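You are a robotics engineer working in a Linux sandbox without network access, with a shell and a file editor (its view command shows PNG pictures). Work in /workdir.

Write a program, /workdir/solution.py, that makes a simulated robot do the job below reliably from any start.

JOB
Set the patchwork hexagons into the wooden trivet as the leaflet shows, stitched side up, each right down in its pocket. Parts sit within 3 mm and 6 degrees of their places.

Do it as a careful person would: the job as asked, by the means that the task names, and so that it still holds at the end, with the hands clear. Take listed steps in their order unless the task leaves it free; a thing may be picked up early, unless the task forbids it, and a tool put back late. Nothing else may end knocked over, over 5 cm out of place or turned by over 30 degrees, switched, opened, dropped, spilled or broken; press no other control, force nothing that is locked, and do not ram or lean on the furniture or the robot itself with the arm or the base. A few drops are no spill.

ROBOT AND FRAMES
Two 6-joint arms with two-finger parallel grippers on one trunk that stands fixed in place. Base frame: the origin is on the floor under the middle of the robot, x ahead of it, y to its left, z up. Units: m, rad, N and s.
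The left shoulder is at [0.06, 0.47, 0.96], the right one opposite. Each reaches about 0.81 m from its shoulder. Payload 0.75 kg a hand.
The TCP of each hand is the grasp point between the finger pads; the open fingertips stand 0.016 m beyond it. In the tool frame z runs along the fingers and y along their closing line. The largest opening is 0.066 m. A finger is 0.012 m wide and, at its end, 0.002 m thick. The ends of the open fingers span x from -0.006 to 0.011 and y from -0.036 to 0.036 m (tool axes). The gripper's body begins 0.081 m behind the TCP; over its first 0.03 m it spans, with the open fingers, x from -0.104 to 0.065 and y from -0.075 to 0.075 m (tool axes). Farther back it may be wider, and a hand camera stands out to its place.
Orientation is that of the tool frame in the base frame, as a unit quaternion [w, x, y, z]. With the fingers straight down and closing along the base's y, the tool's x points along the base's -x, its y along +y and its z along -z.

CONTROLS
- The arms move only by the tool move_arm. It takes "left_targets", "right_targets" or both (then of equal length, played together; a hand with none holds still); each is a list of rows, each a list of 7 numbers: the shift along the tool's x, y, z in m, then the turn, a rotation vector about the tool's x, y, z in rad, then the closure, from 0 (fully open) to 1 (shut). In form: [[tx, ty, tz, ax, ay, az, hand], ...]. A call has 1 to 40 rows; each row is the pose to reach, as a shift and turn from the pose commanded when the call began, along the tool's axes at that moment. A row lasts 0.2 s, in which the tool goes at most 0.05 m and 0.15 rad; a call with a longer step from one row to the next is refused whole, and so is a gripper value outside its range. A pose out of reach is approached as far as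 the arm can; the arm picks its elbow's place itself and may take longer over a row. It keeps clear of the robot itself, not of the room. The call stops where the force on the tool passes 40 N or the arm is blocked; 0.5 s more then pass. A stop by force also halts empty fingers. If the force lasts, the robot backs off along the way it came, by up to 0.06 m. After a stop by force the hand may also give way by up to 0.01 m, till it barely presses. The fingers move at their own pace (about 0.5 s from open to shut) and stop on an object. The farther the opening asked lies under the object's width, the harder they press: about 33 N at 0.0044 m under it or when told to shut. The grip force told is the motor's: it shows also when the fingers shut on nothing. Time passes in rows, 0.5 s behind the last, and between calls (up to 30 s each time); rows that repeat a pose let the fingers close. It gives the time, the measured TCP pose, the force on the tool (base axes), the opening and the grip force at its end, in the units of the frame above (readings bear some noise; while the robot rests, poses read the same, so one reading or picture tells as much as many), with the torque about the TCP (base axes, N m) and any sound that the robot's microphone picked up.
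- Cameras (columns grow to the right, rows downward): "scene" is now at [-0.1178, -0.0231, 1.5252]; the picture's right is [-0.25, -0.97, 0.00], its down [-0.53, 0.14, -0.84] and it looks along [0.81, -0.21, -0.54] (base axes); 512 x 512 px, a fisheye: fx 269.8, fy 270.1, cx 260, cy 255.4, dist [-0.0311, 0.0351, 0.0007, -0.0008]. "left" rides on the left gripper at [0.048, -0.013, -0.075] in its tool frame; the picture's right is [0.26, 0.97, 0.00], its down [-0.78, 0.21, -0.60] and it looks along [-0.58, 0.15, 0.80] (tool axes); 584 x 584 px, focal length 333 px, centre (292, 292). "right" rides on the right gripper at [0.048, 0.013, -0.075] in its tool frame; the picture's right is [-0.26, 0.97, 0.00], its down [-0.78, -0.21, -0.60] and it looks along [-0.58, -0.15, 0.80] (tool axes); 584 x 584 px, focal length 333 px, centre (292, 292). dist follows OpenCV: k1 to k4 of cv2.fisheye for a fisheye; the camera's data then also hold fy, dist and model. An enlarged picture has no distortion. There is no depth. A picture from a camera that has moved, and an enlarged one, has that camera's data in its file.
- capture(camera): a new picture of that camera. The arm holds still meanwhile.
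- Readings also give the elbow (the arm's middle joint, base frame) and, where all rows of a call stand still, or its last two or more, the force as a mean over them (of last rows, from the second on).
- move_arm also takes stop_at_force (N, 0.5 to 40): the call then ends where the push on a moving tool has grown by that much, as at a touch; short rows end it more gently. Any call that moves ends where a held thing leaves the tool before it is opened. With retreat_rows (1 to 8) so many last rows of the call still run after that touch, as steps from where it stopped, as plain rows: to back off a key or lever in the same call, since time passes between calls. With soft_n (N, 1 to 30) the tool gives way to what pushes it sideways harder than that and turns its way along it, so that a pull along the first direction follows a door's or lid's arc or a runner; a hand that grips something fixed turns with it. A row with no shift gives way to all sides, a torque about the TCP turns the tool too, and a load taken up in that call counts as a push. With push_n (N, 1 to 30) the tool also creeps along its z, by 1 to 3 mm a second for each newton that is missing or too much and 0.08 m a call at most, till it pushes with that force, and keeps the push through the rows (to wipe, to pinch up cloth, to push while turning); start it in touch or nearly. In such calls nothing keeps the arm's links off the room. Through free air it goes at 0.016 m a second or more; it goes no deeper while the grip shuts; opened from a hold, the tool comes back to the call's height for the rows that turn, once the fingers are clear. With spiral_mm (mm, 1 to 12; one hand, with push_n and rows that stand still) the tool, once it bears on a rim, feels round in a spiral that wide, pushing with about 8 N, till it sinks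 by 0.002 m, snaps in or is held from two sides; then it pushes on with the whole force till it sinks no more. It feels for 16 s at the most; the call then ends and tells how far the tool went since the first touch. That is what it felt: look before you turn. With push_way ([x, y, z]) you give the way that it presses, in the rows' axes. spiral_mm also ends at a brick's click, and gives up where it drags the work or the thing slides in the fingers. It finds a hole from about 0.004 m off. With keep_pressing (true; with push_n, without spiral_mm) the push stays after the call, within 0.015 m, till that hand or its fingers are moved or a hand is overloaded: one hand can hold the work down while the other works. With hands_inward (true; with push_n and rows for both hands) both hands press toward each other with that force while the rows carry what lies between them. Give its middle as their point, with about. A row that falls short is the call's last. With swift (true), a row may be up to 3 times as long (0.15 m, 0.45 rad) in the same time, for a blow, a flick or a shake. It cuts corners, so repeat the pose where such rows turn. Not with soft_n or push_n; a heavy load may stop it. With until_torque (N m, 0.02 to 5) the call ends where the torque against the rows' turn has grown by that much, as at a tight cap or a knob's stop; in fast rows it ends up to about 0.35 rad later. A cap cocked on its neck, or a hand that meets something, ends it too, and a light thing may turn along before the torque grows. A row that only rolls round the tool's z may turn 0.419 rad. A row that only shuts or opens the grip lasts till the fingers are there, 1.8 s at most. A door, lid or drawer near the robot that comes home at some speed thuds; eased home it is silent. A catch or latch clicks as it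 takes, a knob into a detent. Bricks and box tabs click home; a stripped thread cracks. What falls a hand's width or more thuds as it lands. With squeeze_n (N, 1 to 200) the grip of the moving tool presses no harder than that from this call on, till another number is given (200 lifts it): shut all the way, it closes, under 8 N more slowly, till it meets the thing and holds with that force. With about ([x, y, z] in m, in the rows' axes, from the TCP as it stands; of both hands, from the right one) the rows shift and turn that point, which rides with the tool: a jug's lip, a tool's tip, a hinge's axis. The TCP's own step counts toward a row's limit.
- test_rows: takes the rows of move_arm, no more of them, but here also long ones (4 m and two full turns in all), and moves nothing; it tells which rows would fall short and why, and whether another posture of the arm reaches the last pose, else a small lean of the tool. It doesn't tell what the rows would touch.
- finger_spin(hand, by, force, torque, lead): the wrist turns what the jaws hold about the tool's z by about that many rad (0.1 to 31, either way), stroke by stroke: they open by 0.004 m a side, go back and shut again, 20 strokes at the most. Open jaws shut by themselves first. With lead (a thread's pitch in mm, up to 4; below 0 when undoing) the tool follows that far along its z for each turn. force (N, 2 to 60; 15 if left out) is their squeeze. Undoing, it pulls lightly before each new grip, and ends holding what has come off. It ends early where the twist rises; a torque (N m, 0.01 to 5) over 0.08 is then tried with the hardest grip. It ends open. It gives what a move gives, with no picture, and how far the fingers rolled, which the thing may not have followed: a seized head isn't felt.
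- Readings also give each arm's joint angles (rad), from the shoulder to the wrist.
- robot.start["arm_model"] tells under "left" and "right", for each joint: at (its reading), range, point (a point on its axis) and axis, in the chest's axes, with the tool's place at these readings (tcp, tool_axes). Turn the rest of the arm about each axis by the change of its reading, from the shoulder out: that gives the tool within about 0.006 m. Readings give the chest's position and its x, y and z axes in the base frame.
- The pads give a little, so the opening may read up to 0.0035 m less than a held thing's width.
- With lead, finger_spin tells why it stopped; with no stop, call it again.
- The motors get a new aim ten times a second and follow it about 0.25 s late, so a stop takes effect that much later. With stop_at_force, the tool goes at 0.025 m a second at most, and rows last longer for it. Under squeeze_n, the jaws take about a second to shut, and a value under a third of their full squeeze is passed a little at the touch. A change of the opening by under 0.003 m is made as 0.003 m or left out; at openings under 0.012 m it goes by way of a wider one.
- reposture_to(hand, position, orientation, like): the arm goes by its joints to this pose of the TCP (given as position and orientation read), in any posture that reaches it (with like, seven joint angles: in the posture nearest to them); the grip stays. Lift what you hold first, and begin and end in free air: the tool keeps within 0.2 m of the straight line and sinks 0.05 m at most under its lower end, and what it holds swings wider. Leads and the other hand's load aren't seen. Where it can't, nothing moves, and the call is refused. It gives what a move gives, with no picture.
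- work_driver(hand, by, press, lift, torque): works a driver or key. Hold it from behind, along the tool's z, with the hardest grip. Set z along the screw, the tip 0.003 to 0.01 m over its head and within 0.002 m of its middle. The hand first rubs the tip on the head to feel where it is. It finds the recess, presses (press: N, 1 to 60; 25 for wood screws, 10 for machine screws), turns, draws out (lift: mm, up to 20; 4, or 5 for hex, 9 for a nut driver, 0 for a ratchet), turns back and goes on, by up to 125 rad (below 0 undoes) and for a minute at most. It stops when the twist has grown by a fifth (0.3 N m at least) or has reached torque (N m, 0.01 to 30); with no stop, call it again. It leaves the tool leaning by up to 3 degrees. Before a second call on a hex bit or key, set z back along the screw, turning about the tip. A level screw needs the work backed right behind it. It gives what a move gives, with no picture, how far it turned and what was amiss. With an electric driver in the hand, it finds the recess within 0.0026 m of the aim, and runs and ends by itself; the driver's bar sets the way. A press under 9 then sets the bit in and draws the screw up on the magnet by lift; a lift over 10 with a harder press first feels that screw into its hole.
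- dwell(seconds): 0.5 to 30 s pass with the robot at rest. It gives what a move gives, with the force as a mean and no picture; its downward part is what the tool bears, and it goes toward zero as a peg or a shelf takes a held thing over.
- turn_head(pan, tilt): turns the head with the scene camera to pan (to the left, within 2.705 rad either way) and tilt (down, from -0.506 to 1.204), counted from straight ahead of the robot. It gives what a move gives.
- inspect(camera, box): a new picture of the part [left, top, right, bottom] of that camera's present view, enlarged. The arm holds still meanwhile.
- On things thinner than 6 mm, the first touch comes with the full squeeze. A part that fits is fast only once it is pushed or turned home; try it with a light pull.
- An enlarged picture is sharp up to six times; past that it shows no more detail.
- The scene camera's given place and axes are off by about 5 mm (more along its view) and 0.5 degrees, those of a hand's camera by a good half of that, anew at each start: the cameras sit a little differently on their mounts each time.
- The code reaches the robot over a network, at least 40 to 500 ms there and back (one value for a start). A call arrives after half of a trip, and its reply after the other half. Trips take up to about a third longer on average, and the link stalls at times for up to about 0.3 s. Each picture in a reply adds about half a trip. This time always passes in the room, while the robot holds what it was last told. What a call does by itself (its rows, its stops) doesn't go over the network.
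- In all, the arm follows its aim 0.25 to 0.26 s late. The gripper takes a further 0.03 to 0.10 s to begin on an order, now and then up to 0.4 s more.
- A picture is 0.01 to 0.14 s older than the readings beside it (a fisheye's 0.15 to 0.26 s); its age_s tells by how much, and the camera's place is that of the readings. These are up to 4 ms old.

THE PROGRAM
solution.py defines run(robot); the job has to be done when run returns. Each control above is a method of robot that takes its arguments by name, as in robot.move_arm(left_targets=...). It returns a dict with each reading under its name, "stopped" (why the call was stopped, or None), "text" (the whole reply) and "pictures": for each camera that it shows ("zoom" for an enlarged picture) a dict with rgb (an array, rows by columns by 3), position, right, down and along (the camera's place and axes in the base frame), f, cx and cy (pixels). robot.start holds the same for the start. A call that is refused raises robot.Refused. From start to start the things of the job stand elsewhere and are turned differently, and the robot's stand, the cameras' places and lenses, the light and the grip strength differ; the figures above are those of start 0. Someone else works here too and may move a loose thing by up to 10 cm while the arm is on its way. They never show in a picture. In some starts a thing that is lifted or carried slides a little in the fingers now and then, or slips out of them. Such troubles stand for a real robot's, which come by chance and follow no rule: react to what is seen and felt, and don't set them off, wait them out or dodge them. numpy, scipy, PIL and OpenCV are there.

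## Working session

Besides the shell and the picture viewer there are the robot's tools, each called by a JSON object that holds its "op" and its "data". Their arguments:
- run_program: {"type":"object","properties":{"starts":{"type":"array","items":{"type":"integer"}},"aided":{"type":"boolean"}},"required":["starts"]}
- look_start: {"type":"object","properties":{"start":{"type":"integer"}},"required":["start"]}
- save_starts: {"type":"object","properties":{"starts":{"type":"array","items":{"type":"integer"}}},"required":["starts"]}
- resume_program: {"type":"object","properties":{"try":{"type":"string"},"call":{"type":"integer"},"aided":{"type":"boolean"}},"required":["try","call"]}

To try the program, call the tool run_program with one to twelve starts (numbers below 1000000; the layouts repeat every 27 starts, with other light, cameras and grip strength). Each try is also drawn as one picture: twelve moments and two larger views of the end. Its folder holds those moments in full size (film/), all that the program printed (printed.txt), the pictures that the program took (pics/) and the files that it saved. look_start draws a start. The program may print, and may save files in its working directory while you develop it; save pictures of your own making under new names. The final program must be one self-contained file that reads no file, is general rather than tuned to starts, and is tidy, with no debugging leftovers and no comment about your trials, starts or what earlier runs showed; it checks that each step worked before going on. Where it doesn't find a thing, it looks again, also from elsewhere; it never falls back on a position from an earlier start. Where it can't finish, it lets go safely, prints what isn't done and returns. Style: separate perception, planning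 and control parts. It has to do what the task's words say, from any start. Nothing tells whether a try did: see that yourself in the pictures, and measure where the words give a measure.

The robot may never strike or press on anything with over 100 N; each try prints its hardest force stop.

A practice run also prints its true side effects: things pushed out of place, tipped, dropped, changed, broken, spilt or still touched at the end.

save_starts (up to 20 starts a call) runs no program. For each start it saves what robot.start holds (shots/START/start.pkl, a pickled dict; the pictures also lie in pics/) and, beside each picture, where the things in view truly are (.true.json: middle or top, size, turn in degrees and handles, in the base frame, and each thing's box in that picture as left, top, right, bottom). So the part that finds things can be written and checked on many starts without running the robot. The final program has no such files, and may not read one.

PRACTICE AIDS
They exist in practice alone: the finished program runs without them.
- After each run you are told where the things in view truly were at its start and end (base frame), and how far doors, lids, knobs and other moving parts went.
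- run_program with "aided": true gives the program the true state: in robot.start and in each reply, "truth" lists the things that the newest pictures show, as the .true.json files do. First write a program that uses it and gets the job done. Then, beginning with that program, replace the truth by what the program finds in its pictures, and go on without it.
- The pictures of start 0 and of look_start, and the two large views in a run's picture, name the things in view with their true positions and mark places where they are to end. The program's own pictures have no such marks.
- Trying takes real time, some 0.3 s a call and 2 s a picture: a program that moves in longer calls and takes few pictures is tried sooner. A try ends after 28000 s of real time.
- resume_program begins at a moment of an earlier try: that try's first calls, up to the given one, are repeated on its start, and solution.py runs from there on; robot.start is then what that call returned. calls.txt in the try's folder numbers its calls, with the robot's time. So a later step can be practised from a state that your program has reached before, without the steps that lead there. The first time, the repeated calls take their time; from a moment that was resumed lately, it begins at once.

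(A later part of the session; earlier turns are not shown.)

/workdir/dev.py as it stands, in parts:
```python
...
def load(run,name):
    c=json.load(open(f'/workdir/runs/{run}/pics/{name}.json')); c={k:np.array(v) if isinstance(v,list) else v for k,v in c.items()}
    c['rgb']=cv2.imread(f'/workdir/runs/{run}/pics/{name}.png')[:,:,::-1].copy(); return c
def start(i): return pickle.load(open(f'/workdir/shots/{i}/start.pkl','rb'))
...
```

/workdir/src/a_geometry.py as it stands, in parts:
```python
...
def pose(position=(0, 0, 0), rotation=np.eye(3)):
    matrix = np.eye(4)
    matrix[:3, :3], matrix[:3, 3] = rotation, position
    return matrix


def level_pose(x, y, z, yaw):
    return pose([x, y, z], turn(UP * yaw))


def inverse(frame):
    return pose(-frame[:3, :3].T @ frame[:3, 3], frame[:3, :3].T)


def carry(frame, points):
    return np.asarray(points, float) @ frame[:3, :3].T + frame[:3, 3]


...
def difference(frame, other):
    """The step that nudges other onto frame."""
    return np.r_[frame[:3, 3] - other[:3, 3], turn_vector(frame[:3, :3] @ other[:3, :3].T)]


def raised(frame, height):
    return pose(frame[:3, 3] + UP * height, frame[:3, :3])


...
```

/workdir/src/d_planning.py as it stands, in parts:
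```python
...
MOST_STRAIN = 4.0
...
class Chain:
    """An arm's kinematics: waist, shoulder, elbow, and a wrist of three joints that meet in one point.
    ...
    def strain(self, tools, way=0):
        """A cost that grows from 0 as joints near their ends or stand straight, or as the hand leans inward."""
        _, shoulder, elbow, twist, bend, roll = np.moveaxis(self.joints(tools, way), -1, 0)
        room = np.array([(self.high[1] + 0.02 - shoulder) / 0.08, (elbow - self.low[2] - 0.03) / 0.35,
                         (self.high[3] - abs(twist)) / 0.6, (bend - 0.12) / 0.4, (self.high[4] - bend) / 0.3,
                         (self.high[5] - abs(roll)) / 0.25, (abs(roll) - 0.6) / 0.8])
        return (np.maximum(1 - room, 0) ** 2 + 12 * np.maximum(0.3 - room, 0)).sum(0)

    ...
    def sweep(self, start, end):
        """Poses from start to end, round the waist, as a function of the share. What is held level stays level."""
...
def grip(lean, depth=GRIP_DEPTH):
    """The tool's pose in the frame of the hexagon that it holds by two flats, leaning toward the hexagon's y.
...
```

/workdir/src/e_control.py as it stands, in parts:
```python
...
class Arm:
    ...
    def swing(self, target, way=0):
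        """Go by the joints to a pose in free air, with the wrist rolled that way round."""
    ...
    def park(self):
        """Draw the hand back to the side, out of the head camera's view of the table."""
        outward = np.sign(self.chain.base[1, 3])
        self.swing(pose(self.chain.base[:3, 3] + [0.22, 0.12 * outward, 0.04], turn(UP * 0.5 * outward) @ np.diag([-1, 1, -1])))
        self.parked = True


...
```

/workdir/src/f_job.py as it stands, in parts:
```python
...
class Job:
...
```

```bash
cd /workdir && cat src/c_scene.py; cat t4.py; cat build.py devhead.py mkres.py lg.sh
```

```text
# ======================================================================================================
# Perception: finding the trivet, the hexagons and the fingers
# ======================================================================================================

CELL = 0.002                                          # of the maps that show a picture from above


def ground_grid(middle, half, height):
    """Points of a level square, as rows along x by columns along y."""
    steps = np.arange(-half, half + CELL / 2, CELL)
    x, y = np.meshgrid(middle[0] + steps, middle[1] + steps, indexing="ij")
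    return np.stack([x, y, np.full_like(x, height)], -1)


def ring_mean(view, inner, outer):
    """For each cell of a map, the mean of the cells between these distances from it."""
    steps = np.arange(-round(outer / CELL), round(outer / CELL) + 1) * CELL
    radii = np.hypot(steps[:, None], steps)
    ring = np.float32((radii >= inner) & (radii <= outer))
    return cv2.filter2D(view, -1, ring / ring.sum(), borderType=cv2.BORDER_CONSTANT)


class ColourCast:
    """A camera's colour cast, taken from the grey parts board: the commonest pale thing on the table."""

    BINS = np.linspace(-0.4, 0.4, 161)

    def __init__(self):
        self.counts = np.zeros((160, 160))

    def gains(self, picture):
        pixels = picture.project(ground_grid([0.5, 0.05], 0.3, BOARD_Z)[::2, ::2])
        rgb = picture.sample(cv2.GaussianBlur(picture.raw, (0, 0), 1.5), pixels)[picture.contains(pixels)]
        if len(rgb):
            rgb = rgb[(rgb.min(1) > 0.5 * np.percentile(rgb.mean(1), 90)) & (rgb.max(1) < 250)]
            self.counts += np.histogram2d(*chroma(rgb), (self.BINS, self.BINS))[0]
        middles = (self.BINS[1:] + self.BINS[:-1]) / 2
        likely = (cv2.GaussianBlur(self.counts, (0, 0), 2.5) + 1e-9) * np.exp(-(middles[:, None] ** 2 + middles ** 2) / 0.04)
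        red, blue = np.unravel_index(likely.argmax(), likely.shape)
        return np.exp(-np.array([middles[red], 0, middles[blue]]))


def best_fit(picture, lines_at, guesses, spread, reach, enough=np.inf):
    """The best of the fits from these guesses; the first one that scores enough ends the search."""
    best = None
    for guess in guesses:
        fit = fit_model(picture, lines_at, guess, spread, reach)
        if best is None or fit.score > best.score:
            best = fit
        if best.score >= enough:
            break
    return best


def trivet_model(picture, filled, hidden=None):
    """The visible lines of the trivet and of the hexagons in it, as a function of its pose."""
    def lines_at(trivet):
        seats = [seat(trivet, pocket) for pocket in filled]
        lines = shown(picture, trivet_lines(picture, trivet, filled), lambda points: behind_pieces(points, picture.eye, seats))
        for pocket, piece in zip(filled, seats):
            others = [other for other in seats if 0.01 < distance(other, piece) < 0.06]
            lines += shown(picture, piece_lines(picture, piece, COLOUR_OF[pocket], SEATED_CORNERS),
                           lambda points: behind_pieces(points, picture.eye, others, -0.0005))
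        return shown(picture, merged(lines), hidden)
    return lines_at


def piece_model(picture, colour, hidden=None, corners=PIECE_CORNERS):
    return lambda piece: shown(picture, piece_lines(picture, piece, colour, corners), hidden)


def fit_seated(picture, trivet, pocket, filled, hidden=None, free=False):
    """Fit a pocket's hexagon as if it were right down in it; if it isn't, the fit comes out shifted or poor.

    A free fit goes on from there and may rise and tilt.
    """
    others = [seat(trivet, other) for other in filled if other != pocket]

    def covered(points):
        return behind_pieces(points, picture.eye, others, -0.0005) | (hidden is not None and hidden(points))
    model = piece_model(picture, COLOUR_OF[pocket], covered, SEATED_CORNERS)
    fit = fit_model(picture, model, seat(trivet, pocket), [0.01, 0.01, 1e-4, 1e-3, 1e-3, 0.15], 0.004)
    if free:
        guesses = [fit.pose] + [shifted(fit.pose, 0, 0, 0.0035) @ pose(rotation=turn(tilt)) for tilt in FLATS * 0.18]
        fit = best_fit(picture, model, guesses, [0.01] * 3 + [0.15] * 3, 0.002)
    return fit


def find_trivet(picture, filled, last=None):
    """Find the trivet anywhere on the table: a round gap in the grey board, then the turn of its pockets."""
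    grid = ground_grid([0.5, 0.0], 0.5, TRIVET_Z - 0.008)
    board = picture.sample(picture.likeness("board"), picture.project(grid))
    score = ring_mean(board, TRIVET_RADIUS + 0.008, TRIVET_RADIUS + 0.03) - 2 * ring_mean(board, 0, TRIVET_RADIUS - 0.005)
    x, y, _ = grid[np.unravel_index(score.argmax(), score.shape)]
    inlay = sum(picture.likeness(kind) for kind in ["floor"] + COLOURS)
    pockets = np.array([pocket_middle(pocket) + FLATS * 0.012 for pocket in COLOUR_OF])
    guesses = [level_pose(x, y, TRIVET_Z, yaw) for yaw in np.radians(np.arange(-90, 90, 6))]
    guesses.sort(key=lambda guess: -np.minimum(picture.sample(inlay, picture.project(carry(guess, pockets))), 1).mean())
    guesses = guesses[:3] if last is None else [level_pose(x, y, TRIVET_Z, yaw_of(last))] + guesses[:3]
    return best_fit(picture, trivet_model(picture, filled), guesses, [0.02, 0.02, 1e-4, 1e-3, 1e-3, 0.2], 0.008, enough=0.4)


def colour_spots(picture, colour, middle, half, seats):
    """Places within a level square where a patch of a hexagon's size has this colour, the seated ones apart."""
    grid = ground_grid(middle, half, middle[2] - PIECE_HEIGHT / 2)
    pixels = picture.project(grid)
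    view = picture.sample(picture.likeness(colour), pixels)
    tinted = view > 0.05
    alike = [piece for pocket, piece in seats.items() if COLOUR_OF[pocket] == colour]
    view[tinted] *= ~behind_pieces(grid[tinted], picture.eye, alike, 0.002)
    if colour == "pink":                              # in bright light only its darkest checks keep their colour
        near = cv2.dilate(cv2.blur(view, (2, 2)), np.ones((9, 9), np.uint8))
        view = np.maximum(view, near * picture.sample(picture.likeness("glare"), pixels))
    score = ring_mean(view, 0, 0.024) - 0.8 * ring_mean(view, 0.038, 0.044)
    score = cv2.GaussianBlur(score, (0, 0), 2)
    peaks = (score > 0.22) & (score >= cv2.dilate(score, np.ones((17, 17), np.uint8)))
    return [grid[row, column] + UP * PIECE_HEIGHT / 2 for row, column in np.argwhere(peaks)]


def fit_level_piece(picture, colour, place, spread, hidden=None):
    guesses = [level_pose(*place, yaw) for yaw in np.radians([0, 20, 40])]
    return best_fit(picture, piece_model(picture, colour, hidden), guesses, spread, 0.005)


def fit_piece(picture, colour, guess, reach, hidden=None, level=False):
    """Fit a hexagon seen from close by. Unless it is known to lie level, try other tilts where the fit is poor."""
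    tilts = [np.zeros(3)] + ([] if level else list(FLATS * 0.25))
    guesses = [guess @ pose(rotation=turn(tilt)) for tilt in tilts]
    spread = [0.02] * 3 + [0.04 if level else 0.2] * 2 + [0.2]
    return best_fit(picture, piece_model(picture, colour, hidden), guesses, spread, reach, enough=0.65)


def seek_piece(picture, colour, guess, hidden, seats, level):
    """Fit the hexagon of this colour that lies nearest to the guess, whatever its turn; None if there is none."""
    places = colour_spots(picture, colour, guess[:3, 3], 0.08, seats)
    place = min(places, key=lambda place: np.linalg.norm(place - guess[:3, 3]), default=None)
    if place is None or np.linalg.norm(place - guess[:3, 3]) > 0.04:
        return None

    def covered(points):
        return hidden(points) | behind_pieces(points, picture.eye, seats.values(), -0.0005)
    best = None
    for yaw in (0, SIXTH / 3, -SIXTH / 3):
        fit = fit_piece(picture, colour, pose(place, turn(UP * yaw) @ guess[:3, :3]), 0.008, covered, level)
        if best is None or fit.score > best.score:
            best = fit
        if best.score > 0.6:
            break
    return best if best.score > 0.25 else None


def seek_trivet(picture, filled, guess, hidden):
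    """Fit the trivet as a hand sees it; None unless its outline and its pockets agree with the picture."""
    model = trivet_model(picture, filled, hidden)
    offsets = [(0, 0), (0.018, 0), (-0.018, 0), (0, 0.018), (0, -0.018)]
    guesses = [shifted(guess, x, y, 0) for x, y in offsets]
    fit = best_fit(picture, model, [guess], [0.02] * 3 + [0.1] * 3, 0.004)
    if fit.score < 0.5:
        fit = max(fit, best_fit(picture, model, guesses, [0.02] * 3 + [0.1] * 3, 0.01, enough=0.5), key=lambda fit: fit.score)
    debug("tfit", sc=fit.score, **{kind[:2] if kind != "floor" else "fl": f"{fit.share(kind):.2f}/{len(marks)}" for kind, marks in fit.marks.items()})
    return fit if fit.score > 0.28 and (fit.share("wood") > 0.15 or len(fit.marks.get("wood", [])) < 12) else None


class HandCamera:
    """The camera on a gripper. Its place on its mount is measured from the fingers in its pictures."""

    def __init__(self, data, tool):
        told = inverse(tool) @ Picture(data).pose
        self.given = self.mount = pose(CAMERA_PLACE * [1, np.sign(told[1, 3]), 1], told[:3, :3])
        self.cast, self.quality, self.offsets = ColourCast(), 0.0, []

    def picture(self, data, reading, opening):
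        """The picture, placed by the arm's readings; a function that tells which points the fingers hide; the tool.

        The camera's told place is steadier than the tool's reading, but lies off it by a constant shift.
        """
        picture = Picture(data)
        tool = picture.pose @ inverse(self.given)
        self.offsets.append(reading[:3, 3] - tool[:3, 3])
        tool[:3, 3] += np.mean(self.offsets, axis=0)
        picture.balance(self.cast.gains(picture))
        if self.quality < 0.8 and opening > 0.055:
            self.calibrate(picture, opening)
        picture.pose = tool @ self.mount
        mask = np.zeros(picture.raw.shape[:2], np.uint8)
        for mirror in ([1, 1, 1], [1, -1, 1]):
            back = FINGER_TOE + [0, FINGER_TIP, 0]
            outline = np.array([FINGER_HEEL, FINGER_TOE, back, back + 0.075 * FINGER_BACK, FINGER_HEEL + 0.09 * FINGER_BELLY])
            pixels = picture.project(carry(tool, (outline + [0, opening / 2, 0]) * mirror))
            cv2.fillPoly(mask, [np.int32(pixels.round())], 1)
        mask = cv2.dilate(mask, np.ones((9, 9), np.uint8))

        def hidden(points):
            columns, rows = np.clip(picture.project(points).round().astype(int), 0, len(mask) - 1).T
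            return mask[rows, columns] > 0
        return picture, hidden, tool

    def calibrate(self, picture, opening):
        lengths, shares = np.linspace(0.004, 0.04, 10)[:, None], np.linspace(0.2, 0.8, 5)[:, None]
        points = np.vstack([FINGER_TOE + [0, FINGER_TIP, 0] + lengths * FINGER_BACK, FINGER_HEEL + lengths * FINGER_BELLY,
                            FINGER_TOE + shares * (FINGER_HEEL - FINGER_TOE)]) + [0, opening / 2, 0]
        tangents = unit(np.repeat([FINGER_BACK, FINGER_BELLY, [1, 0, 0]], [10, 10, 5], axis=0))
        outward = unit(np.repeat([[0.5, 1, 0.5], [-1, -1, 0], [0, -1, 0.3]], [10, 10, 5], axis=0))
        points, tangents, outward = (np.vstack([each, each * [1, -1, 1]]) for each in (points, tangents, outward))
        picture.pose = self.given
        fit = fit_model(picture, lambda hand: shown(picture, [(carry(hand, points), tangents, outward, "finger")]),
                        pose(), [0.004] * 3 + [0.004] * 3, 0.008)
        debug("mount", d=show6(difference(fit.pose, pose())), q=fit.score)
        if fit.score > max(self.quality, 0.4):
            self.mount, self.quality = inverse(fit.pose) @ self.given, fit.score


class Piece:
    """A loose hexagon; level tells that it lies well within the board."""

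    def __init__(self, colour, frame, score=1.0, level=False):
        self.colour, self.pose, self.score, self.level = colour, frame, score, level


class World:
    """What the head camera sees: the trivet, the loose hexagons, and free spots on the board."""

    def __init__(self, picture, trivet, filled, misses=()):
        """misses are places where a closer look showed no hexagon: patches there are doubted."""
        self.trivet, self.seats, self.pieces = trivet, seats_of(trivet, filled), []
        for colour, pockets in LEAFLET:
            wanted = len(set(pockets) - set(filled))
            found = self.candidates(picture, colour) if wanted else []
            for piece in found:
                piece.score -= 0.3 * sum(distance(piece.pose, miss) < 0.02 for miss in misses)
            self.pieces += sorted((piece for piece in found if piece.score > 0), key=lambda piece: -piece.score)[:wanted]
        grid = ground_grid(trivet[:2, 3], 0.26, BOARD_Z)
        board = picture.sample(picture.likeness("board"), picture.project(grid))
        free = (ring_mean(board, 0, 0.016) > 0.9) & (ring_mean(board, 0, 0.03) > 0.75)
        free &= np.linalg.norm(grid - trivet[:3, 3], axis=-1) > TRIVET_RADIUS + 0.036
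        for piece in self.pieces:
            free &= np.linalg.norm(grid[..., :2] - piece.pose[:2, 3], axis=-1) > 0.064
        self.spots = grid[::7, ::7][free[::7, ::7]] + UP * PIECE_HEIGHT

    def on_trivet(self, piece):
        return distance(piece.pose, self.trivet) < TRIVET_RADIUS + 0.01

    def obstacles(self, *apart):
        """The poses of all hexagons but these."""
        return list(self.seats.values()) + [piece.pose for piece in self.pieces if piece not in apart]

    def candidates(self, picture, colour):
        """Patches of this colour, scored by how hexagonal they are and how bare the table is around them."""
        bare = np.maximum(picture.likeness("board"), picture.likeness("wood"))
        found = []
        for place in colour_spots(picture, colour, [0.5, 0.0, BOARD_Z + PIECE_HEIGHT], 0.6, self.seats):
            if np.linalg.norm(place[:2] - self.trivet[:2, 3]) < TRIVET_RADIUS + 0.01:
                place = place + (picture.eye - place) * (TRIVET_Z - BOARD_Z) / (picture.eye - place)[2]
            if 0.15 < place[0] < 0.85:
                fit = fit_level_piece(picture, colour, place, [0.02, 0.02, 1e-3, 0.02, 0.02, 0.3],
                                      lambda points: behind_pieces(points, picture.eye, self.seats.values()))
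                around = carry(fit.pose, [hexagon(width, -PIECE_HEIGHT / 2) for width in (0.07, 0.08, 0.09)])
                around = picture.project(around)
                score = fit.share(colour) + 0.5 * picture.sample(bare, around).mean()
                if fit.share(colour) > 0.2 and all(distance(fit.pose, other.pose) > 0.025 for other in found):
                    found.append(Piece(colour, fit.pose, score, self.is_well_on_board(picture, fit.pose)))
        return found

    def is_well_on_board(self, picture, frame):
        around = carry(frame, np.vstack([hexagon(0.064, -PIECE_HEIGHT), FLATS * 0.036 - UP * PIECE_HEIGHT]))
        around = around[np.linalg.norm(around - self.trivet[:3, 3], axis=1) > TRIVET_RADIUS + 0.015]
        around = picture.project(around[None])
        return distance(frame, self.trivet) > TRIVET_RADIUS + 0.025 and \
            picture.sample(picture.likeness("board"), around).sum() > 3 * picture.sample(picture.likeness("wood"), around).sum() + 2
from dev import *
for i in map(int,sys.argv[1:]) if len(sys.argv)>1 else range(27):
    s=start(i); ch={sd:Chain(s,sd) for sd in('left','right')}
    for sd in ch:
        T=tool_of(s,sd); q=ch[sd].joints(T); assert np.abs(q*ch[sd].signs-np.array(s[sd+'_joint angles'])[Chain.MOVING]).max()<0.01
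    th=truth(i); tv=[t for t in th if t['name']=='trivet base'][0]
    W=World.__new__(World); W.trivet=level_pose(tv['centre'][0]-0.013,tv['centre'][1],TRIVET_Z,np.radians((tv['yaw']+180)%180-90)); W.filled=[]; W.seats={}
    W.pieces=[Piece(t['name'].split()[0],level_pose(*t['centre'][:2],t['centre'][2]+0.0085,np.radians(t['yaw']+30))) for t in th if 'hexagon' in t['name']]
    P=Planner(ch); out=[]; t0=time.time()
    for col,pk in LEAFLET:
        while True:
            pks=[p for p in pk if p not in W.filled]
            if not pks or len(out)>19: break
            sp=[carry(W.trivet,[x,y,0]) for x in np.arange(-.138,.14,.014) for y in np.arange(-.252,.26,.014) if np.hypot(x,y)>0.16]
            W.spots=[p for p in sp if all(np.linalg.norm(p-q.pose[:3,3])>0.062 for q in W.pieces)]
            m=P.next_move(W,[p for p in W.pieces if p.colour==col],pks)
            if m is None: out.append(col+' NONE'); W.filled.append(pks[0]); continue
            out.append(f"{col[0]}{m.side[0].upper()}{np.degrees(np.arccos(-m.hold[2,2])):.0f}:{m.cost:.1f}"+('*' if m.pocket is None else ''))
            if m.pocket is None: m.piece.pose=m.goal
            else: W.pieces.remove(m.piece); W.filled.append(m.pocket); W.seats[m.pocket]=seat(W.trivet,m.pocket)
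    print(i,W.trivet[:2,3].round(2),' '.join(o for o in out if 'NONE' in o or float(o.split(':')[1][:3])>0.6),round(time.time()-t0,1))
import glob,re,sys
final='final' in sys.argv
job=[a for a in sys.argv[1:] if a.endswith('.py')]
files=sorted(glob.glob('/workdir/src/[a-e]_*.py'))+(job or sorted(glob.glob('/workdir/src/[f-z]_*.py')))
s=''.join(open(f).read() for f in files)
if final: s=re.sub(r'(?m)^ *debug\(.*\n','',s)
else: s+='\n\n'+open('/workdir/devhead.py').read()
compile(s,'solution.py','exec'); open('/workdir/solution.py','w').write(s); print(len(s.splitlines()),'lines')
import pickle, time
np.set_printoptions(suppress=True, linewidth=200, precision=3)
DEBUG, SHOTS, T0, COST = [], [0], time.time(), {}
def show6(d): return f"[{d[0]*1e3:5.1f} {d[1]*1e3:5.1f} {d[2]*1e3:5.1f} |{np.degrees(d[3]):5.1f} {np.degrees(d[4]):5.1f} {np.degrees(d[5]):5.1f}]"
def debug(tag, **items):
    DEBUG.append((SHOTS[0], tag, items))
    if tag[:3] != "pre": print(f"#{SHOTS[0]} {tag}", *(f"{k}={round(float(v), 4) if isinstance(v, float) else v}" for k, v in items.items() if k[0] != "_"))
class Spy:
    def __init__(self, robot): self._r, self.start, self.Refused, self.calls, self.truth = robot, robot.start, robot.Refused, 0, robot.start.get("truth")
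    def __getattr__(self, name):
        def call(**kw):
            t0 = time.time(); reply = getattr(self._r, name)(**kw); self.calls += 1; COST.setdefault(name, []).append(time.time() - t0)
            SHOTS[0] += len(reply.get("pictures") or {})
            for k in reply:
                if "sound" in k or "left the" in k: debug("SOUND", what=f"{k} {reply[k]}", call=self.calls)
            DEBUG.append((SHOTS[0], "call", dict(name=name, kw=kw, n=self.calls, reply={k: v for k, v in reply.items() if k != "pictures"})))
            return reply
        return call
_run = run
def run(robot):
    try:
        _run(Spy(robot))
    finally:
        pickle.dump(DEBUG, open("debug.pkl", "wb"))
        print({k: (len(v), round(sum(v))) for k, v in COST.items()})
        print("real", round(time.time() - T0), "cpu", round(time.process_time()), "pictures", SHOTS[0])
    print("\n" * 3000)
# python mkres.py "filled list" [extra code file] : dev build for resume_program
import sys,subprocess,pickle
subprocess.run(['python','build.py'])
S=pickle.load(open('shots/0/start.pkl','rb'))
s=open('solution.py').read()
s+=f'''
_J=Job.__init__
def _init(self, robot):
    print(sorted(robot.start))
    st=dict(robot.start); st.setdefault("arm_model", {S["arm_model"]!r})
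    st["pictures"]={{s:robot.capture(camera=s)["pictures"][s] for s in ("left","right")}}
    robot.start=st
    _J(self, robot); self.filled={sys.argv[1]}
Job.__init__=_init
'''
for f in sys.argv[2:]: s+=open(f).read()
open('solution.py','w').write(s)
#!/bin/bash
# lg.sh RUN from to [exclude-pattern]
grep -v '^$' /workdir/runs/$1/printed.txt | awk -v a=$2 -v b=$3 '/^#/{n=substr($1,2)+0; if(n>=a&&n<=b) print}' | grep -v "${4:-tfit\|mount\| open }" | sed 's/  */ /g; s/side=//; s/miss=//; s/ stop=None//' | cut -c1-${W:-150}
```

```bash
cd /workdir && ls runs | tail -20 && head -5 runs/013_start45/calls.txt 2>/dev/null | cut -c1-200; cat x_two.py; cat dev.py; cat d9.py; cat d5.py
```

```text
011_start19
011_start2
011_start23
011_start24
011_start4
011_start5
011_start8
012_start23
013_start28
013_start30
013_start32
013_start33
013_start36
013_start38
013_start40
013_start41
013_start43
013_start45
013_start47
013_start49
1 2.4 s reposture_to
2 5.1 s reposture_to
3 6.6 s turn_head
4 6.9 s capture
5 7.3 s inspect
MOST_MOVES=2
import glob, json, pickle, sys, time
def debug(*a,**k): pass
for _f in sorted(glob.glob('/workdir/src/[a-y]_*.py')): exec(compile(open(_f).read(),_f,'exec'))
np.set_printoptions(suppress=True,linewidth=200,precision=4)
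def load(run,name):
    c=json.load(open(f'/workdir/runs/{run}/pics/{name}.json')); c={k:np.array(v) if isinstance(v,list) else v for k,v in c.items()}
    c['rgb']=cv2.imread(f'/workdir/runs/{run}/pics/{name}.png')[:,:,::-1].copy(); return c
def start(i): return pickle.load(open(f'/workdir/shots/{i}/start.pkl','rb'))
def truth(i):
    th={}
    for c in ['scene','left','right']:
        for t in json.load(open(f'/workdir/shots/{i}/pics/000_{c}.true.json'))['things']: th[(t['name'],tuple(t['centre']))]=t
    return list(th.values())
def draw(pic,lines,k=1,im=None,col=(0,255,0)):
    if im is None: im=cv2.resize(pic.raw[:,:,::-1].astype(np.uint8),None,fx=k,fy=k,interpolation=cv2.INTER_CUBIC)
    for l in lines:
        for u in pic.project(l[0]): cv2.circle(im,tuple((((u+0.5)*k-0.5)*16).round().astype(int)),14,col if l[3]!='stitch' else (255,0,255),-1,cv2.LINE_AA,4)
    return im
def tool_of(rep,side):
    q=rep[side+'_orientation']; return pose(rep[side+'_position'],Rotation.from_quat(np.roll(q,-1)).as_matrix())
def show6(d): return f"[{d[0]*1e3:5.1f} {d[1]*1e3:5.1f} {d[2]*1e3:5.1f} |{np.degrees(d[3]):5.1f} {np.degrees(d[4]):5.1f} {np.degrees(d[5]):5.1f}]"
class Run:
    def __init__(s,name):
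        s.name=name; s.D=pickle.load(open(f'/workdir/runs/{name}/debug.pkl','rb'))
        s.files=[f.split('/')[-1][:-4] for f in sorted(glob.glob(f'/workdir/runs/{name}/pics/*.png'),key=lambda f:int(f.split('/')[-1].split('_')[0])) if not f.split('/')[-1].startswith('000')]
        s.casts={}
    def pic(s,n,frame=None):
        p=Picture(load(s.name,s.files[n-1]))
        if frame is not None: p.pose=frame
        cam=s.files[n-1].split('_')[1]
        if cam not in s.casts:
            s.casts[cam]=ColourCast()
            for f in [f for f in s.files if f.endswith(cam)][:3]: s.casts[cam].gains(Picture(load(s.name,f)))
        p.balance(s.casts[cam].gains(p)); return p
    def find(s,*tags): return [(n,t,d) for n,t,d in s.D if t in tags]
def sheet(ims,cols,size,path='/workdir/my/a.png'):
    ims=[cv2.resize(i,(size,size),interpolation=cv2.INTER_AREA) for i in ims]
    while len(ims)%cols: ims.append(ims[0]*0)
    cv2.imwrite(path,np.vstack([np.hstack(ims[k:k+cols]) for k in range(0,len(ims),cols)]))
from dev import *
pre=sys.argv[1]
for run in sorted(glob.glob(f'runs/{pre}_*')):
    R=Run(run[5:]); k=0
    for i,(n,t,d) in enumerate(R.D):
        if t=='STOP':
            k+=1
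            if k>2: continue
            c=R.D[i-1][2]; r=c['reply']; side=[x for x in c['kw'] if 'targets' in x][0].split('_')[0]
            print(run[5:],n,'call',c['n'],side,'|',r['stopped'],'|',r[side+'_position'],r[side+'_contact_force'],r[side+'_joint angles'],r[side+'_opening'],{k:v for k,v in r.items() if not k.startswith(('left','right','chest','head')) and k not in('t','text','stopped')})
from dev import *
ims=[]
for a in sys.argv[1:]:
    run,k=a.split(':'); R=Run('011_start'+run if '_' not in run else run); k=int(k)
    rec=[d for n,t,d in R.D if n==k and t in('piece','held','set','SEATED','ASKEW') and '_d' in d]
    if rec:
        d=rec[-1]['_d']; pic=R.pic(k,d[0]); im=draw(pic,piece_lines(pic,d[1],d[2]),2,col=(255,255,0))
    else: im=draw(R.pic(k),[],2)
    cv2.putText(im,a,(10,50),0,2,(0,0,255),3); ims.append(im)
sheet(ims,min(len(ims),2 if len(ims)<5 else 3 if len(ims)<10 else 4),700 if len(ims)<5 else 500 if len(ims)<10 else 400)
```

```bash
cd /workdir && cat > x_map.py <<'EOF'
def _run(robot):
    job=Job(robot); out=[]; first=True
    for side in ("left","right"):
        arm=job.arms[side]; ch=arm.chain; inward=-np.sign(ch.base[1,3])
        def tool(waist,reach,lean,rel,z):
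            # the hexagon lies so that the wrist is at this bearing and reach
            T=level_pose(0,0,z,waist*inward+rel)@grip(lean)
            w=carry(T,[0,0,-ch.hand])
            T[:2,3]+=ch.base[:2,3]+reach*np.array([np.cos(waist*inward),np.sin(waist*inward)])-w[:2]
            return T
        for lean in np.radians([15,33]):
          for rel in np.radians([-180,-135,-90,-45,0,45,90,135]):
            for reach in ((0.3,0.38,0.46,0.54,0.62) if side=="left" else (0.46,)):
                ws=np.linspace(0.7,1.67,38)
                Ts=[tool(w,reach,lean,rel,0.765) for w in ws]
                st=float(ch.strain(Ts[10]))
                if st>MOST_STRAIN: continue
                arm.swing(raised(tool(0.5,reach,lean,rel,0.765),0.1))
                rows=[difference(inverse(arm.aim)@T,pose()).tolist()+[0.0] for T in [raised(Ts[0],0.05)]+Ts]
                try: r=robot.test_rows(**{side+"_targets":rows})
                except robot.Refused as e: print("refused",e); continue
                if first: print(r["text"]); print({k:v for k,v in r.items() if k!="text"}); first=False
                out.append((side,lean,rel,reach,ws,Ts,r["text"]))
                print(side,round(np.degrees(lean)),round(np.degrees(rel)),reach,round(st,1),r["text"][:260].replace("\n"," "))
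        arm.park()
    pickle.dump(out,open("map.pkl","wb"))
EOF
python mkres.py "[]" x_map.py
```

```text
1385 lines
```

{"op": "resume_program", "data": {"try": "013_start45", "call": 2}}

```text
start 45: the program ran to its end; ended at 110 s after 100 calls; force stops 0; side effects: none; picture: runs/014_start45/film.png
truly, at the start (base frame, m): trivet base middle [0.47, 0.1, 0.756], turned -90.0 degrees; yellow hexagon middle [0.504, 0.287, 0.756], turned 118.0 degrees; yellow hexagon middle [0.62, 0.315, 0.756], turned -99.0 degrees; red hexagon middle [0.462, -0.172, 0.756], turned 123.0 degrees; red hexagon middle [0.587, -0.087, 0.756], turned 124.0 degrees; pink hexagon middle [0.536, -0.196, 0.756], turned 89.0 degrees; pink hexagon middle [0.42, 0.287, 0.756], turned 103.0 degrees; blue hexagon middle [0.551, 0.389, 0.756], turned 107.0 degrees; blue hexagon middle [0.308, -0.093, 0.756], turned -147.0 degrees; blue hexagon middle [0.3, 0.283, 0.756], turned -39.0 degrees; blue hexagon middle [0.424, -0.072, 0.756], turned -117.0 degrees; green hexagon middle [0.457, 0.412, 0.756], turned -14.0 degrees; green hexagon middle [0.365, -0.2, 0.756], turned 101.0 degrees; green hexagon middle [0.328, 0.381, 0.756], turned 133.0 degrees; green hexagon middle [0.504, -0.087, 0.756], turned 98.0 degrees; trivet parts board middle [0.462, 0.1, 0.744], turned -90.0 degrees
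truly, at the end (base frame, m): trivet base middle [0.47, 0.1, 0.756], turned -90.0 degrees; yellow hexagon middle [0.504, 0.287, 0.756], turned 118.0 degrees; yellow hexagon middle [0.62, 0.315, 0.756], turned -99.0 degrees; red hexagon middle [0.462, -0.172, 0.756], turned 123.0 degrees; red hexagon middle [0.587, -0.087, 0.756], turned 124.0 degrees; pink hexagon middle [0.536, -0.196, 0.756], turned 89.0 degrees; pink hexagon middle [0.42, 0.287, 0.756], turned 103.0 degrees; blue hexagon middle [0.551, 0.389, 0.756], turned 107.0 degrees; blue hexagon middle [0.308, -0.093, 0.756], turned -147.0 degrees; blue hexagon middle [0.3, 0.283, 0.756], turned -39.0 degrees; blue hexagon middle [0.424, -0.072, 0.756], turned -117.0 degrees; green hexagon middle [0.457, 0.412, 0.756], turned -14.0 degrees; green hexagon middle [0.365, -0.2, 0.756], turned 101.0 degrees; green hexagon middle [0.328, 0.381, 0.756], turned 133.0 degrees; green hexagon middle [0.504, -0.087, 0.756], turned 98.0 degrees; red napkin middle [0.595, 0.524, 0.762], its own corners [[0.506, 0.609, 0.759], [0.505, 0.444, 0.744], [0.674, 0.443, 0.771], [0.67, 0.609, 0.779]], 42% lying open
```

```bash
cd /workdir && grep -v '^$' runs/014_start45/printed.txt | grep -v swing | cut -c1-330 | head -70
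```

```text
['arm_model', 'chest axes', 'chest position', 'head pan, tilt', 'left_contact_force', 'left_elbow', 'left_finger_force', 'left_joint angles', 'left_opening', 'left_orientation', 'left_position', 'left_wrist_torque', 'pictures', 'right_contact_force', 'right_elbow', 'right_finger_force', 'right_joint angles', 'right_opening', 'ri
left hand would fall short: row 7, 8, 9, 10, 11, 12, 13, 14, 15, 16, 17, 18, 19, 20, 21, 22, 23, 24, 25, 26, 27, 28, 29, 30, 31, 32, 33, 34, 35, 36, 37, 38, 39 (row 7: the arm would meet the robot's body; short by 0.006 m and 0.017 rad; no clear posture reaches the last pose from here)
{'stopped': None, 'left hand would fall short': "row 7, 8, 9, 10, 11, 12, 13, 14, 15, 16, 17, 18, 19, 20, 21, 22, 23, 24, 25, 26, 27, 28, 29, 30, 31, 32, 33, 34, 35, 36, 37, 38, 39 (row 7: the arm would meet the robot's body; short by 0.006 m and 0.017 rad; no clear posture reaches the last pose from here)", 'pictures': {}}
left 15 -180 0.3 0.1 left hand would fall short: row 7, 8, 9, 10, 11, 12, 13, 14, 15, 16, 17, 18, 19, 20, 21, 22, 23, 24, 25, 26, 27, 28, 29, 30, 31, 32, 33, 34, 35, 36, 37, 38, 39 (row 7: the arm would meet the robot's body; short by 0.006 m and 0.017 rad; no clear posture reache
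left 15 -180 0.38 0.0 left hand would fall short: row 14, 15, 16, 17, 18, 19, 20, 21, 22, 23, 24, 25, 26, 27, 28, 29, 30, 31, 32, 33, 34, 35, 36, 37, 38, 39 (row 14: the arm would meet the robot's body; short by 0.005 m and 0.017 rad; no clear posture reaches the last pose from her
left 15 -180 0.46 0.0 left hand would fall short: row 19, 20, 21, 22, 23, 24, 25, 26, 27, 28, 29, 30, 31, 32, 33, 34, 35, 36, 37, 38, 39 (row 19: the arm would meet the robot's body; short by 0.015 m and 0.035 rad; no clear posture reaches the last pose from here)
left 15 -180 0.54 0.0 left hand would fall short: row 21, 22, 23, 24, 25, 26, 27, 28, 29, 30, 31, 32, 33, 34, 35, 36, 37, 38, 39 (row 21: the arm would meet the robot's body; short by 0.005 m and 0.017 rad; no clear posture reaches the last pose from here)
left 15 -135 0.3 0.1 left hand would fall short: row 11, 12, 13, 14, 15, 16, 17, 18, 19, 20, 21, 22, 23, 24, 25, 26, 27, 28, 29, 30, 31, 32, 33, 34, 35, 36, 37, 38, 39 (row 11: the arm would meet the robot's body; short by 0.01 m and 0.035 rad; no clear posture reaches the last po
left 15 -135 0.38 0.0 left hand would fall short: row 16, 17, 18, 19, 20, 21, 22, 23, 24, 25, 26, 27, 28, 29, 30, 31, 32, 33, 34, 35, 36, 37, 38, 39 (row 16: the arm would meet the robot's body; short by 0.013 m and 0.035 rad; no clear posture reaches the last pose from here)
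left 15 -135 0.46 0.0 left hand would fall short: row 19, 20, 21, 22, 23, 24, 25, 26, 27, 28, 29, 30, 31, 32, 33, 34, 35, 36, 37, 38, 39 (row 19: the arm would meet the robot's body; short by 0.007 m and 0.017 rad; no clear posture reaches the last pose from here)
left 15 -135 0.54 0.0 left hand would fall short: row 22, 23, 24, 25, 26, 27, 28, 29, 30, 31, 32, 33, 34, 35, 36, 37, 38, 39 (row 22: the arm would meet the robot's body; short by 0.017 m and 0.035 rad; no clear posture reaches the last pose from here)
left 15 -45 0.3 0.1 left hand would fall short: row 19, 20, 21, 22, 23, 24, 25, 26, 27, 28, 29, 30, 31, 32, 33, 34, 35, 36, 37, 38, 39 (row 19: the arm would meet the robot's body; short by 0.004 m and 0.017 rad; no clear posture reaches the last pose from here)
left 15 -45 0.38 0.0 left hand would fall short: row 22, 23, 24, 25, 26, 27, 28, 29, 30, 31, 32, 33, 34, 35, 36, 37, 38, 39 (row 22: the arm would meet the robot's body; short by 0.004 m and 0.017 rad; no clear posture reaches the last pose from here)
left 15 -45 0.46 0.0 left hand would fall short: row 25, 26, 27, 28, 29, 30, 31, 32, 33, 34, 35, 36, 37, 38, 39 (row 25: the arm would meet the robot's body; short by 0.015 m and 0.035 rad; no clear posture reaches the last pose from here)
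left 15 -45 0.54 0.0 left hand would fall short: row 26, 27, 28, 29, 30, 31, 32, 33, 34, 35, 36, 37, 38, 39 (row 26: the arm would meet the robot's body; short by 0.009 m and 0.017 rad; no clear posture reaches the last pose from here)
left 15 0 0.3 0.1 left hand would fall short: row 18, 19, 20, 21, 22, 23, 24, 25, 26, 27, 28, 29, 30, 31, 32, 33, 34, 35, 36, 37, 38, 39 (row 18: the arm would meet the robot's body; short by 0.004 m and 0.017 rad; no clear posture reaches the last pose from here)
left 15 0 0.38 0.0 left hand would fall short: row 23, 24, 25, 26, 27, 28, 29, 30, 31, 32, 33, 34, 35, 36, 37, 38, 39 (row 23: the arm would meet the robot's body; short by 0.008 m and 0.017 rad; no clear posture reaches the last pose from here)
left 15 0 0.46 0.0 left hand would fall short: row 26, 27, 28, 29, 30, 31, 32, 33, 34, 35, 36, 37, 38, 39 (row 26: the arm would meet the robot's body; short by 0.013 m and 0.035 rad; no clear posture reaches the last pose from here)
left 15 0 0.54 0.0 left hand would fall short: row 27, 28, 29, 30, 31, 32, 33, 34, 35, 36, 37, 38, 39 (row 27: the arm would meet the robot's body; short by 0.005 m and 0.0 rad; no clear posture reaches the last pose from here)
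left 15 45 0.46 3.5 left hand would fall short: row 22, 23, 24, 25, 26, 27, 28, 29, 30, 31, 32, 33, 34, 35, 36, 37, 38, 39 (row 22: the arm would meet the robot's body; short by 0.012 m and 0.035 rad; no clear posture reaches the last pose from here)
left 15 45 0.54 2.6 left hand would fall short: row 24, 25, 26, 27, 28, 29, 30, 31, 32, 33, 34, 35, 36, 37, 38, 39 (row 24: the arm would meet the robot's body; short by 0.008 m and 0.017 rad; no clear posture reaches the last pose from here)
left 15 135 0.46 3.5 left hand would fall short: row 19, 20, 21, 22, 23, 24, 25, 26, 27, 28, 29, 30, 31, 32, 33, 34, 35, 36, 37, 38, 39 (row 19: the arm would meet the robot's body; short by 0.009 m and 0.017 rad; no clear posture reaches the last pose from here)
left 15 135 0.54 2.6 left hand would fall short: row 21, 22, 23, 24, 25, 26, 27, 28, 29, 30, 31, 32, 33, 34, 35, 36, 37, 38, 39 (row 21: the arm would meet the robot's body; short by 0.005 m and 0.017 rad; no clear posture reaches the last pose from here)
left 33 -180 0.3 2.7 left hand would fall short: row 2, 3, 4, 5, 6, 7, 8, 9, 10, 11, 12, 13, 14, 15, 16, 17, 18, 19, 20, 21, 22, 23, 24, 25, 26, 27, 28, 29, 30, 31, 32, 33, 34, 35, 36, 37, 38, 39 (row 2: the arm would meet the robot's body; short by 0.02 m and 0.0 rad; no clear po
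left 33 -180 0.38 0.4 left hand would fall short: row 10, 11, 12, 13, 14, 15, 16, 17, 18, 19, 20, 21, 22, 23, 24, 25, 26, 27, 28, 29, 30, 31, 32, 33, 34, 35, 36, 37, 38, 39 (row 10: the arm would meet the robot's body; short by 0.006 m and 0.017 rad; no clear posture reaches the la
left 33 -180 0.46 0.1 left hand would fall short: row 15, 16, 17, 18, 19, 20, 21, 22, 23, 24, 25, 26, 27, 28, 29, 30, 31, 32, 33, 34, 35, 36, 37, 38, 39 (row 15: the arm would meet the robot's body; short by 0.013 m and 0.035 rad; no clear posture reaches the last pose from here)
left 33 -180 0.54 0.0 left hand would fall short: row 18, 19, 20, 21, 22, 23, 24, 25, 26, 27, 28, 29, 30, 31, 32, 33, 34, 35, 36, 37, 38, 39 (row 18: the arm would meet the robot's body; short by 0.009 m and 0.017 rad; no clear posture reaches the last pose from here)
left 33 -135 0.3 0.5 left hand would fall short: row 9, 10, 11, 12, 13, 14, 15, 16, 17, 18, 19, 20, 21, 22, 23, 24, 25, 26, 27, 28, 29, 30, 31, 32, 33, 34, 35, 36, 37, 38, 39 (row 9: the arm would meet the robot's body; short by 0.011 m and 0.035 rad; no clear posture reaches the 
left 33 -135 0.38 0.1 left hand would fall short: row 14, 15, 16, 17, 18, 19, 20, 21, 22, 23, 24, 25, 26, 27, 28, 29, 30, 31, 32, 33, 34, 35, 36, 37, 38, 39 (row 14: the arm would meet the robot's body; short by 0.006 m and 0.017 rad; no clear posture reaches the last pose from her
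left 33 -135 0.46 0.0 left hand would fall short: row 18, 19, 20, 21, 22, 23, 24, 25, 26, 27, 28, 29, 30, 31, 32, 33, 34, 35, 36, 37, 38, 39 (row 18: the arm would meet the robot's body; short by 0.01 m and 0.017 rad; no clear posture reaches the last pose from here)
left 33 -135 0.54 0.0 left hand would fall short: row 20, 21, 22, 23, 24, 25, 26, 27, 28, 29, 30, 31, 32, 33, 34, 35, 36, 37, 38, 39 (row 20: the arm would meet the robot's body; short by 0.003 m and 0.0 rad; no clear posture reaches the last pose from here)
left 33 -45 0.3 0.5 left hand would fall short: row 13, 14, 15, 16, 17, 18, 19, 20, 21, 22, 23, 24, 25, 26, 27, 28, 29, 30, 31, 32, 33, 34, 35, 36, 37, 38, 39 (row 13: the arm would meet the robot's body; short by 0.007 m and 0.017 rad; no clear posture reaches the last pose from
left 33 -45 0.38 0.1 left hand would fall short: row 18, 19, 20, 21, 22, 23, 24, 25, 26, 27, 28, 29, 30, 31, 32, 33, 34, 35, 36, 37, 38, 39 (row 18: the arm would meet the robot's body; short by 0.007 m and 0.017 rad; no clear posture reaches the last pose from here)
left 33 -45 0.46 0.0 left hand would fall short: row 21, 22, 23, 24, 25, 26, 27, 28, 29, 30, 31, 32, 33, 34, 35, 36, 37, 38, 39 (row 21: the arm would meet the robot's body; short by 0.005 m and 0.017 rad; no clear posture reaches the last pose from here)
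left 33 -45 0.54 0.0 left hand would fall short: row 24, 25, 26, 27, 28, 29, 30, 31, 32, 33, 34, 35, 36, 37, 38, 39 (row 24: the arm would meet the robot's body; short by 0.017 m and 0.035 rad; no clear posture reaches the last pose from here)
left 33 0 0.3 2.7 left hand would fall short: row 13, 14, 15, 16, 17, 18, 19, 20, 21, 22, 23, 24, 25, 26, 27, 28, 29, 30, 31, 32, 33, 34, 35, 36, 37, 38, 39 (row 13: the arm would meet the robot's body; short by 0.006 m and 0.017 rad; no clear posture reaches the last pose from
left 33 0 0.38 0.4 left hand would fall short: row 18, 19, 20, 21, 22, 23, 24, 25, 26, 27, 28, 29, 30, 31, 32, 33, 34, 35, 36, 37, 38, 39 (row 18: the arm would meet the robot's body; short by 0.008 m and 0.017 rad; no clear posture reaches the last pose from here)
left 33 0 0.46 0.1 left hand would fall short: row 21, 22, 23, 24, 25, 26, 27, 28, 29, 30, 31, 32, 33, 34, 35, 36, 37, 38, 39 (row 21: the arm would meet the robot's body; short by 0.005 m and 0.017 rad; no clear posture reaches the last pose from here)
left 33 0 0.54 0.0 left hand would fall short: row 24, 25, 26, 27, 28, 29, 30, 31, 32, 33, 34, 35, 36, 37, 38, 39 (row 24: the arm would meet the robot's body; short by 0.016 m and 0.035 rad; no clear posture reaches the last pose from here)
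left 33 45 0.54 3.4 left hand would fall short: row 24, 25, 26, 27, 28, 29, 30, 31, 32, 33, 34, 35, 36, 37, 38, 39 (row 24: the arm would meet the robot's body; short by 0.005 m and 0.017 rad; no clear posture reaches the last pose from here)
left 33 135 0.54 3.4 left hand would fall short: row 18, 19, 20, 21, 22, 23, 24, 25, 26, 27, 28, 29, 30, 31, 32, 33, 34, 35, 36, 37, 38, 39 (row 18: the arm would meet the robot's body; short by 0.01 m and 0.017 rad; no clear posture reaches the last pose from here)
right 15 -180 0.46 0.0 right hand would fall short: row 26, 27, 28, 29, 30, 31, 32, 33, 34, 35, 36, 37, 38, 39 (row 26: the arm would meet the robot's body; short by 0.013 m and 0.035 rad; no clear posture reaches the last pose from here)
right 15 -135 0.46 0.0 right hand would fall short: row 25, 26, 27, 28, 29, 30, 31, 32, 33, 34, 35, 36, 37, 38, 39 (row 25: the arm would meet the robot's body; short by 0.016 m and 0.035 rad; no clear posture reaches the last pose from here)
right 15 -45 0.46 0.0 right hand would fall short: row 19, 20, 21, 22, 23, 24, 25, 26, 27, 28, 29, 30, 31, 32, 33, 34, 35, 36, 37, 38, 39 (row 19: the arm would meet the robot's body; short by 0.007 m and 0.017 rad; no clear posture reaches the last pose from here)
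right 15 0 0.46 0.0 right hand would fall short: row 19, 20, 21, 22, 23, 24, 25, 26, 27, 28, 29, 30, 31, 32, 33, 34, 35, 36, 37, 38, 39 (row 19: the arm would meet the robot's body; short by 0.015 m and 0.035 rad; no clear posture reaches the last pose from here)
right 15 45 0.46 3.5 right hand would fall short: row 19, 20, 21, 22, 23, 24, 25, 26, 27, 28, 29, 30, 31, 32, 33, 34, 35, 36, 37, 38, 39 (row 19: the arm would meet the robot's body; short by 0.011 m and 0.017 rad; no clear posture reaches the last pose from here)
right 15 135 0.46 3.5 right hand would fall short: row 22, 23, 24, 25, 26, 27, 28, 29, 30, 31, 32, 33, 34, 35, 36, 37, 38, 39 (row 22: the arm would meet the robot's body; short by 0.011 m and 0.035 rad; no clear posture reaches the last pose from here)
right 33 -180 0.46 0.1 right hand would fall short: row 21, 22, 23, 24, 25, 26, 27, 28, 29, 30, 31, 32, 33, 34, 35, 36, 37, 38, 39 (row 21: the arm would meet the robot's body; short by 0.005 m and 0.017 rad; no clear posture reaches the last pose from here)
right 33 -135 0.46 0.0 right hand would fall short: row 21, 22, 23, 24, 25, 26, 27, 28, 29, 30, 31, 32, 33, 34, 35, 36, 37, 38, 39 (row 21: the arm would meet the robot's body; short by 0.006 m and 0.017 rad; no clear posture reaches the last pose from here)
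right 33 -45 0.46 0.0 right hand would fall short: row 18, 19, 20, 21, 22, 23, 24, 25, 26, 27, 28, 29, 30, 31, 32, 33, 34, 35, 36, 37, 38, 39 (row 18: the arm would meet the robot's body; short by 0.01 m and 0.017 rad; no clear posture reaches the last pose from here)
right 33 0 0.46 0.1 right hand would fall short: row 15, 16, 17, 18, 19, 20, 21, 22, 23, 24, 25, 26, 27, 28, 29, 30, 31, 32, 33, 34, 35, 36, 37, 38, 39 (row 15: the arm would meet the robot's body; short by 0.013 m and 0.035 rad; no clear posture reaches the last pose from here)
{'capture': (2, 3), 'reposture_to': (50, 169), 'test_rows': (48, 70)}
real 253 cpu 1 pictures 2
```

```bash
cd /workdir && cat > m1.py <<'EOF'
from dev import *
import re
from scipy.optimize import least_squares
M=pickle.load(open('runs/014_start45/map.pkl','rb')); s=start(18); ch={sd:Chain(s,sd) for sd in('left','right')}
print(ch['left'].hand,ch['left'].fore,ch['left'].upper)
L=[]
for side,lean,rel,reach,ws,Ts,text in M:
    k=int(re.search(r'\(row (\d+)',text).group(1))-2
    if k<=0: continue
    T=ch[side].sweep(Ts[k-1],Ts[k])(0.5); L.append((side,lean,rel,reach,ws[k]-0.013,T))
for side,lean,rel,reach,w,T in L[::3]:
    print(side,round(np.degrees(lean)),round(np.degrees(rel)),reach,round(w,2),'tcp',T[:3,3].round(3),'wrist',carry(T,[0,0,-ch[side].hand]).round(3),'x',T[:2,0].round(2))
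def f(p,P):
    return np.array([np.hypot(*(carry(T,[p[2],0,p[3]])[:2]-[p[0],0]))-p[1] for *_,T in L])
r=least_squares(f,[0,0.25,0,-0.1],args=(0,)); print(r.x,(r.fun*1e3).round(0))
EOF
python m1.py
```

```text
0.19973357254102272 0.30001676619815765 0.3058841120424531
left 15 -180 0.3 0.82 tcp [0.228 0.216 0.774] wrist [0.265 0.251 0.967] x [-0.7  -0.66]
left 15 -180 0.54 1.19 tcp [ 0.215 -0.05   0.774] wrist [ 0.263 -0.03   0.967] x [-0.89 -0.36]
left 15 -135 0.46 1.13 tcp [0.238 0.005 0.774] wrist [0.255 0.053 0.967] x [-0.33 -0.91]
left 15 -45 0.38 1.21 tcp [0.241 0.093 0.774] wrist [0.194 0.114 0.967] x [ 0.88 -0.4 ]
left 15 0 0.3 1.11 tcp [0.241 0.225 0.774] wrist [0.195 0.202 0.967] x [0.86 0.43]
left 15 0 0.54 1.34 tcp [ 0.233 -0.044  0.774] wrist [ 0.182 -0.056  0.967] x [0.94 0.22]
left 15 135 0.46 1.13 tcp [0.207 0.071 0.774] wrist [0.255 0.053 0.967] x [-0.91  0.33]
left 33 -180 0.46 1.03 tcp [0.205 0.02  0.773] wrist [0.298 0.076 0.94 ] x [-0.72 -0.43]
left 33 -135 0.38 1.0 tcp [0.242 0.044 0.773] wrist [0.265 0.15  0.94 ] x [-0.18 -0.82]
left 33 -45 0.3 0.98 tcp [0.335 0.201 0.773] wrist [0.228 0.222 0.94 ] x [ 0.82 -0.16]
left 33 -45 0.54 1.26 tcp [ 0.32  -0.095  0.773] wrist [ 0.223 -0.045  0.94 ] x [ 0.74 -0.39]
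left 33 0 0.46 1.19 tcp [0.334 0.085 0.773] wrist [0.233 0.044 0.94 ] x [0.78 0.32]
left 33 135 0.54 1.11 tcp [0.199 0.022 0.773] wrist [ 0.302 -0.013  0.94 ] x [-0.8   0.26]
right 15 -45 0.46 1.13 tcp [ 0.238 -0.005  0.774] wrist [ 0.255 -0.053  0.967] x [-0.33  0.91]
right 15 135 0.46 1.21 tcp [ 0.243 -0.087  0.774] wrist [ 0.222 -0.039  0.967] x [ 0.4  -0.88]
right 33 -45 0.46 1.11 tcp [0.232 0.045 0.773] wrist [ 0.266 -0.059  0.94 ] x [-0.26  0.8 ]
[-2850.7614  2851.0043     0.0485    -0.216 ] [ -9. -14. -26. -19.  -7.  -6.  -2. -10. -15. -10. -18. -10. -10. -18. -26. -19.  -3.   0. -28. -19.  30.  28.  31.   8.  15.  13.  22.  17.  18.  20.   9.  12.  16.  20.  11.  -5.  29. -26. -18.
  -2. -26. -28.  -3.  20.  20.  13.  28.]
```

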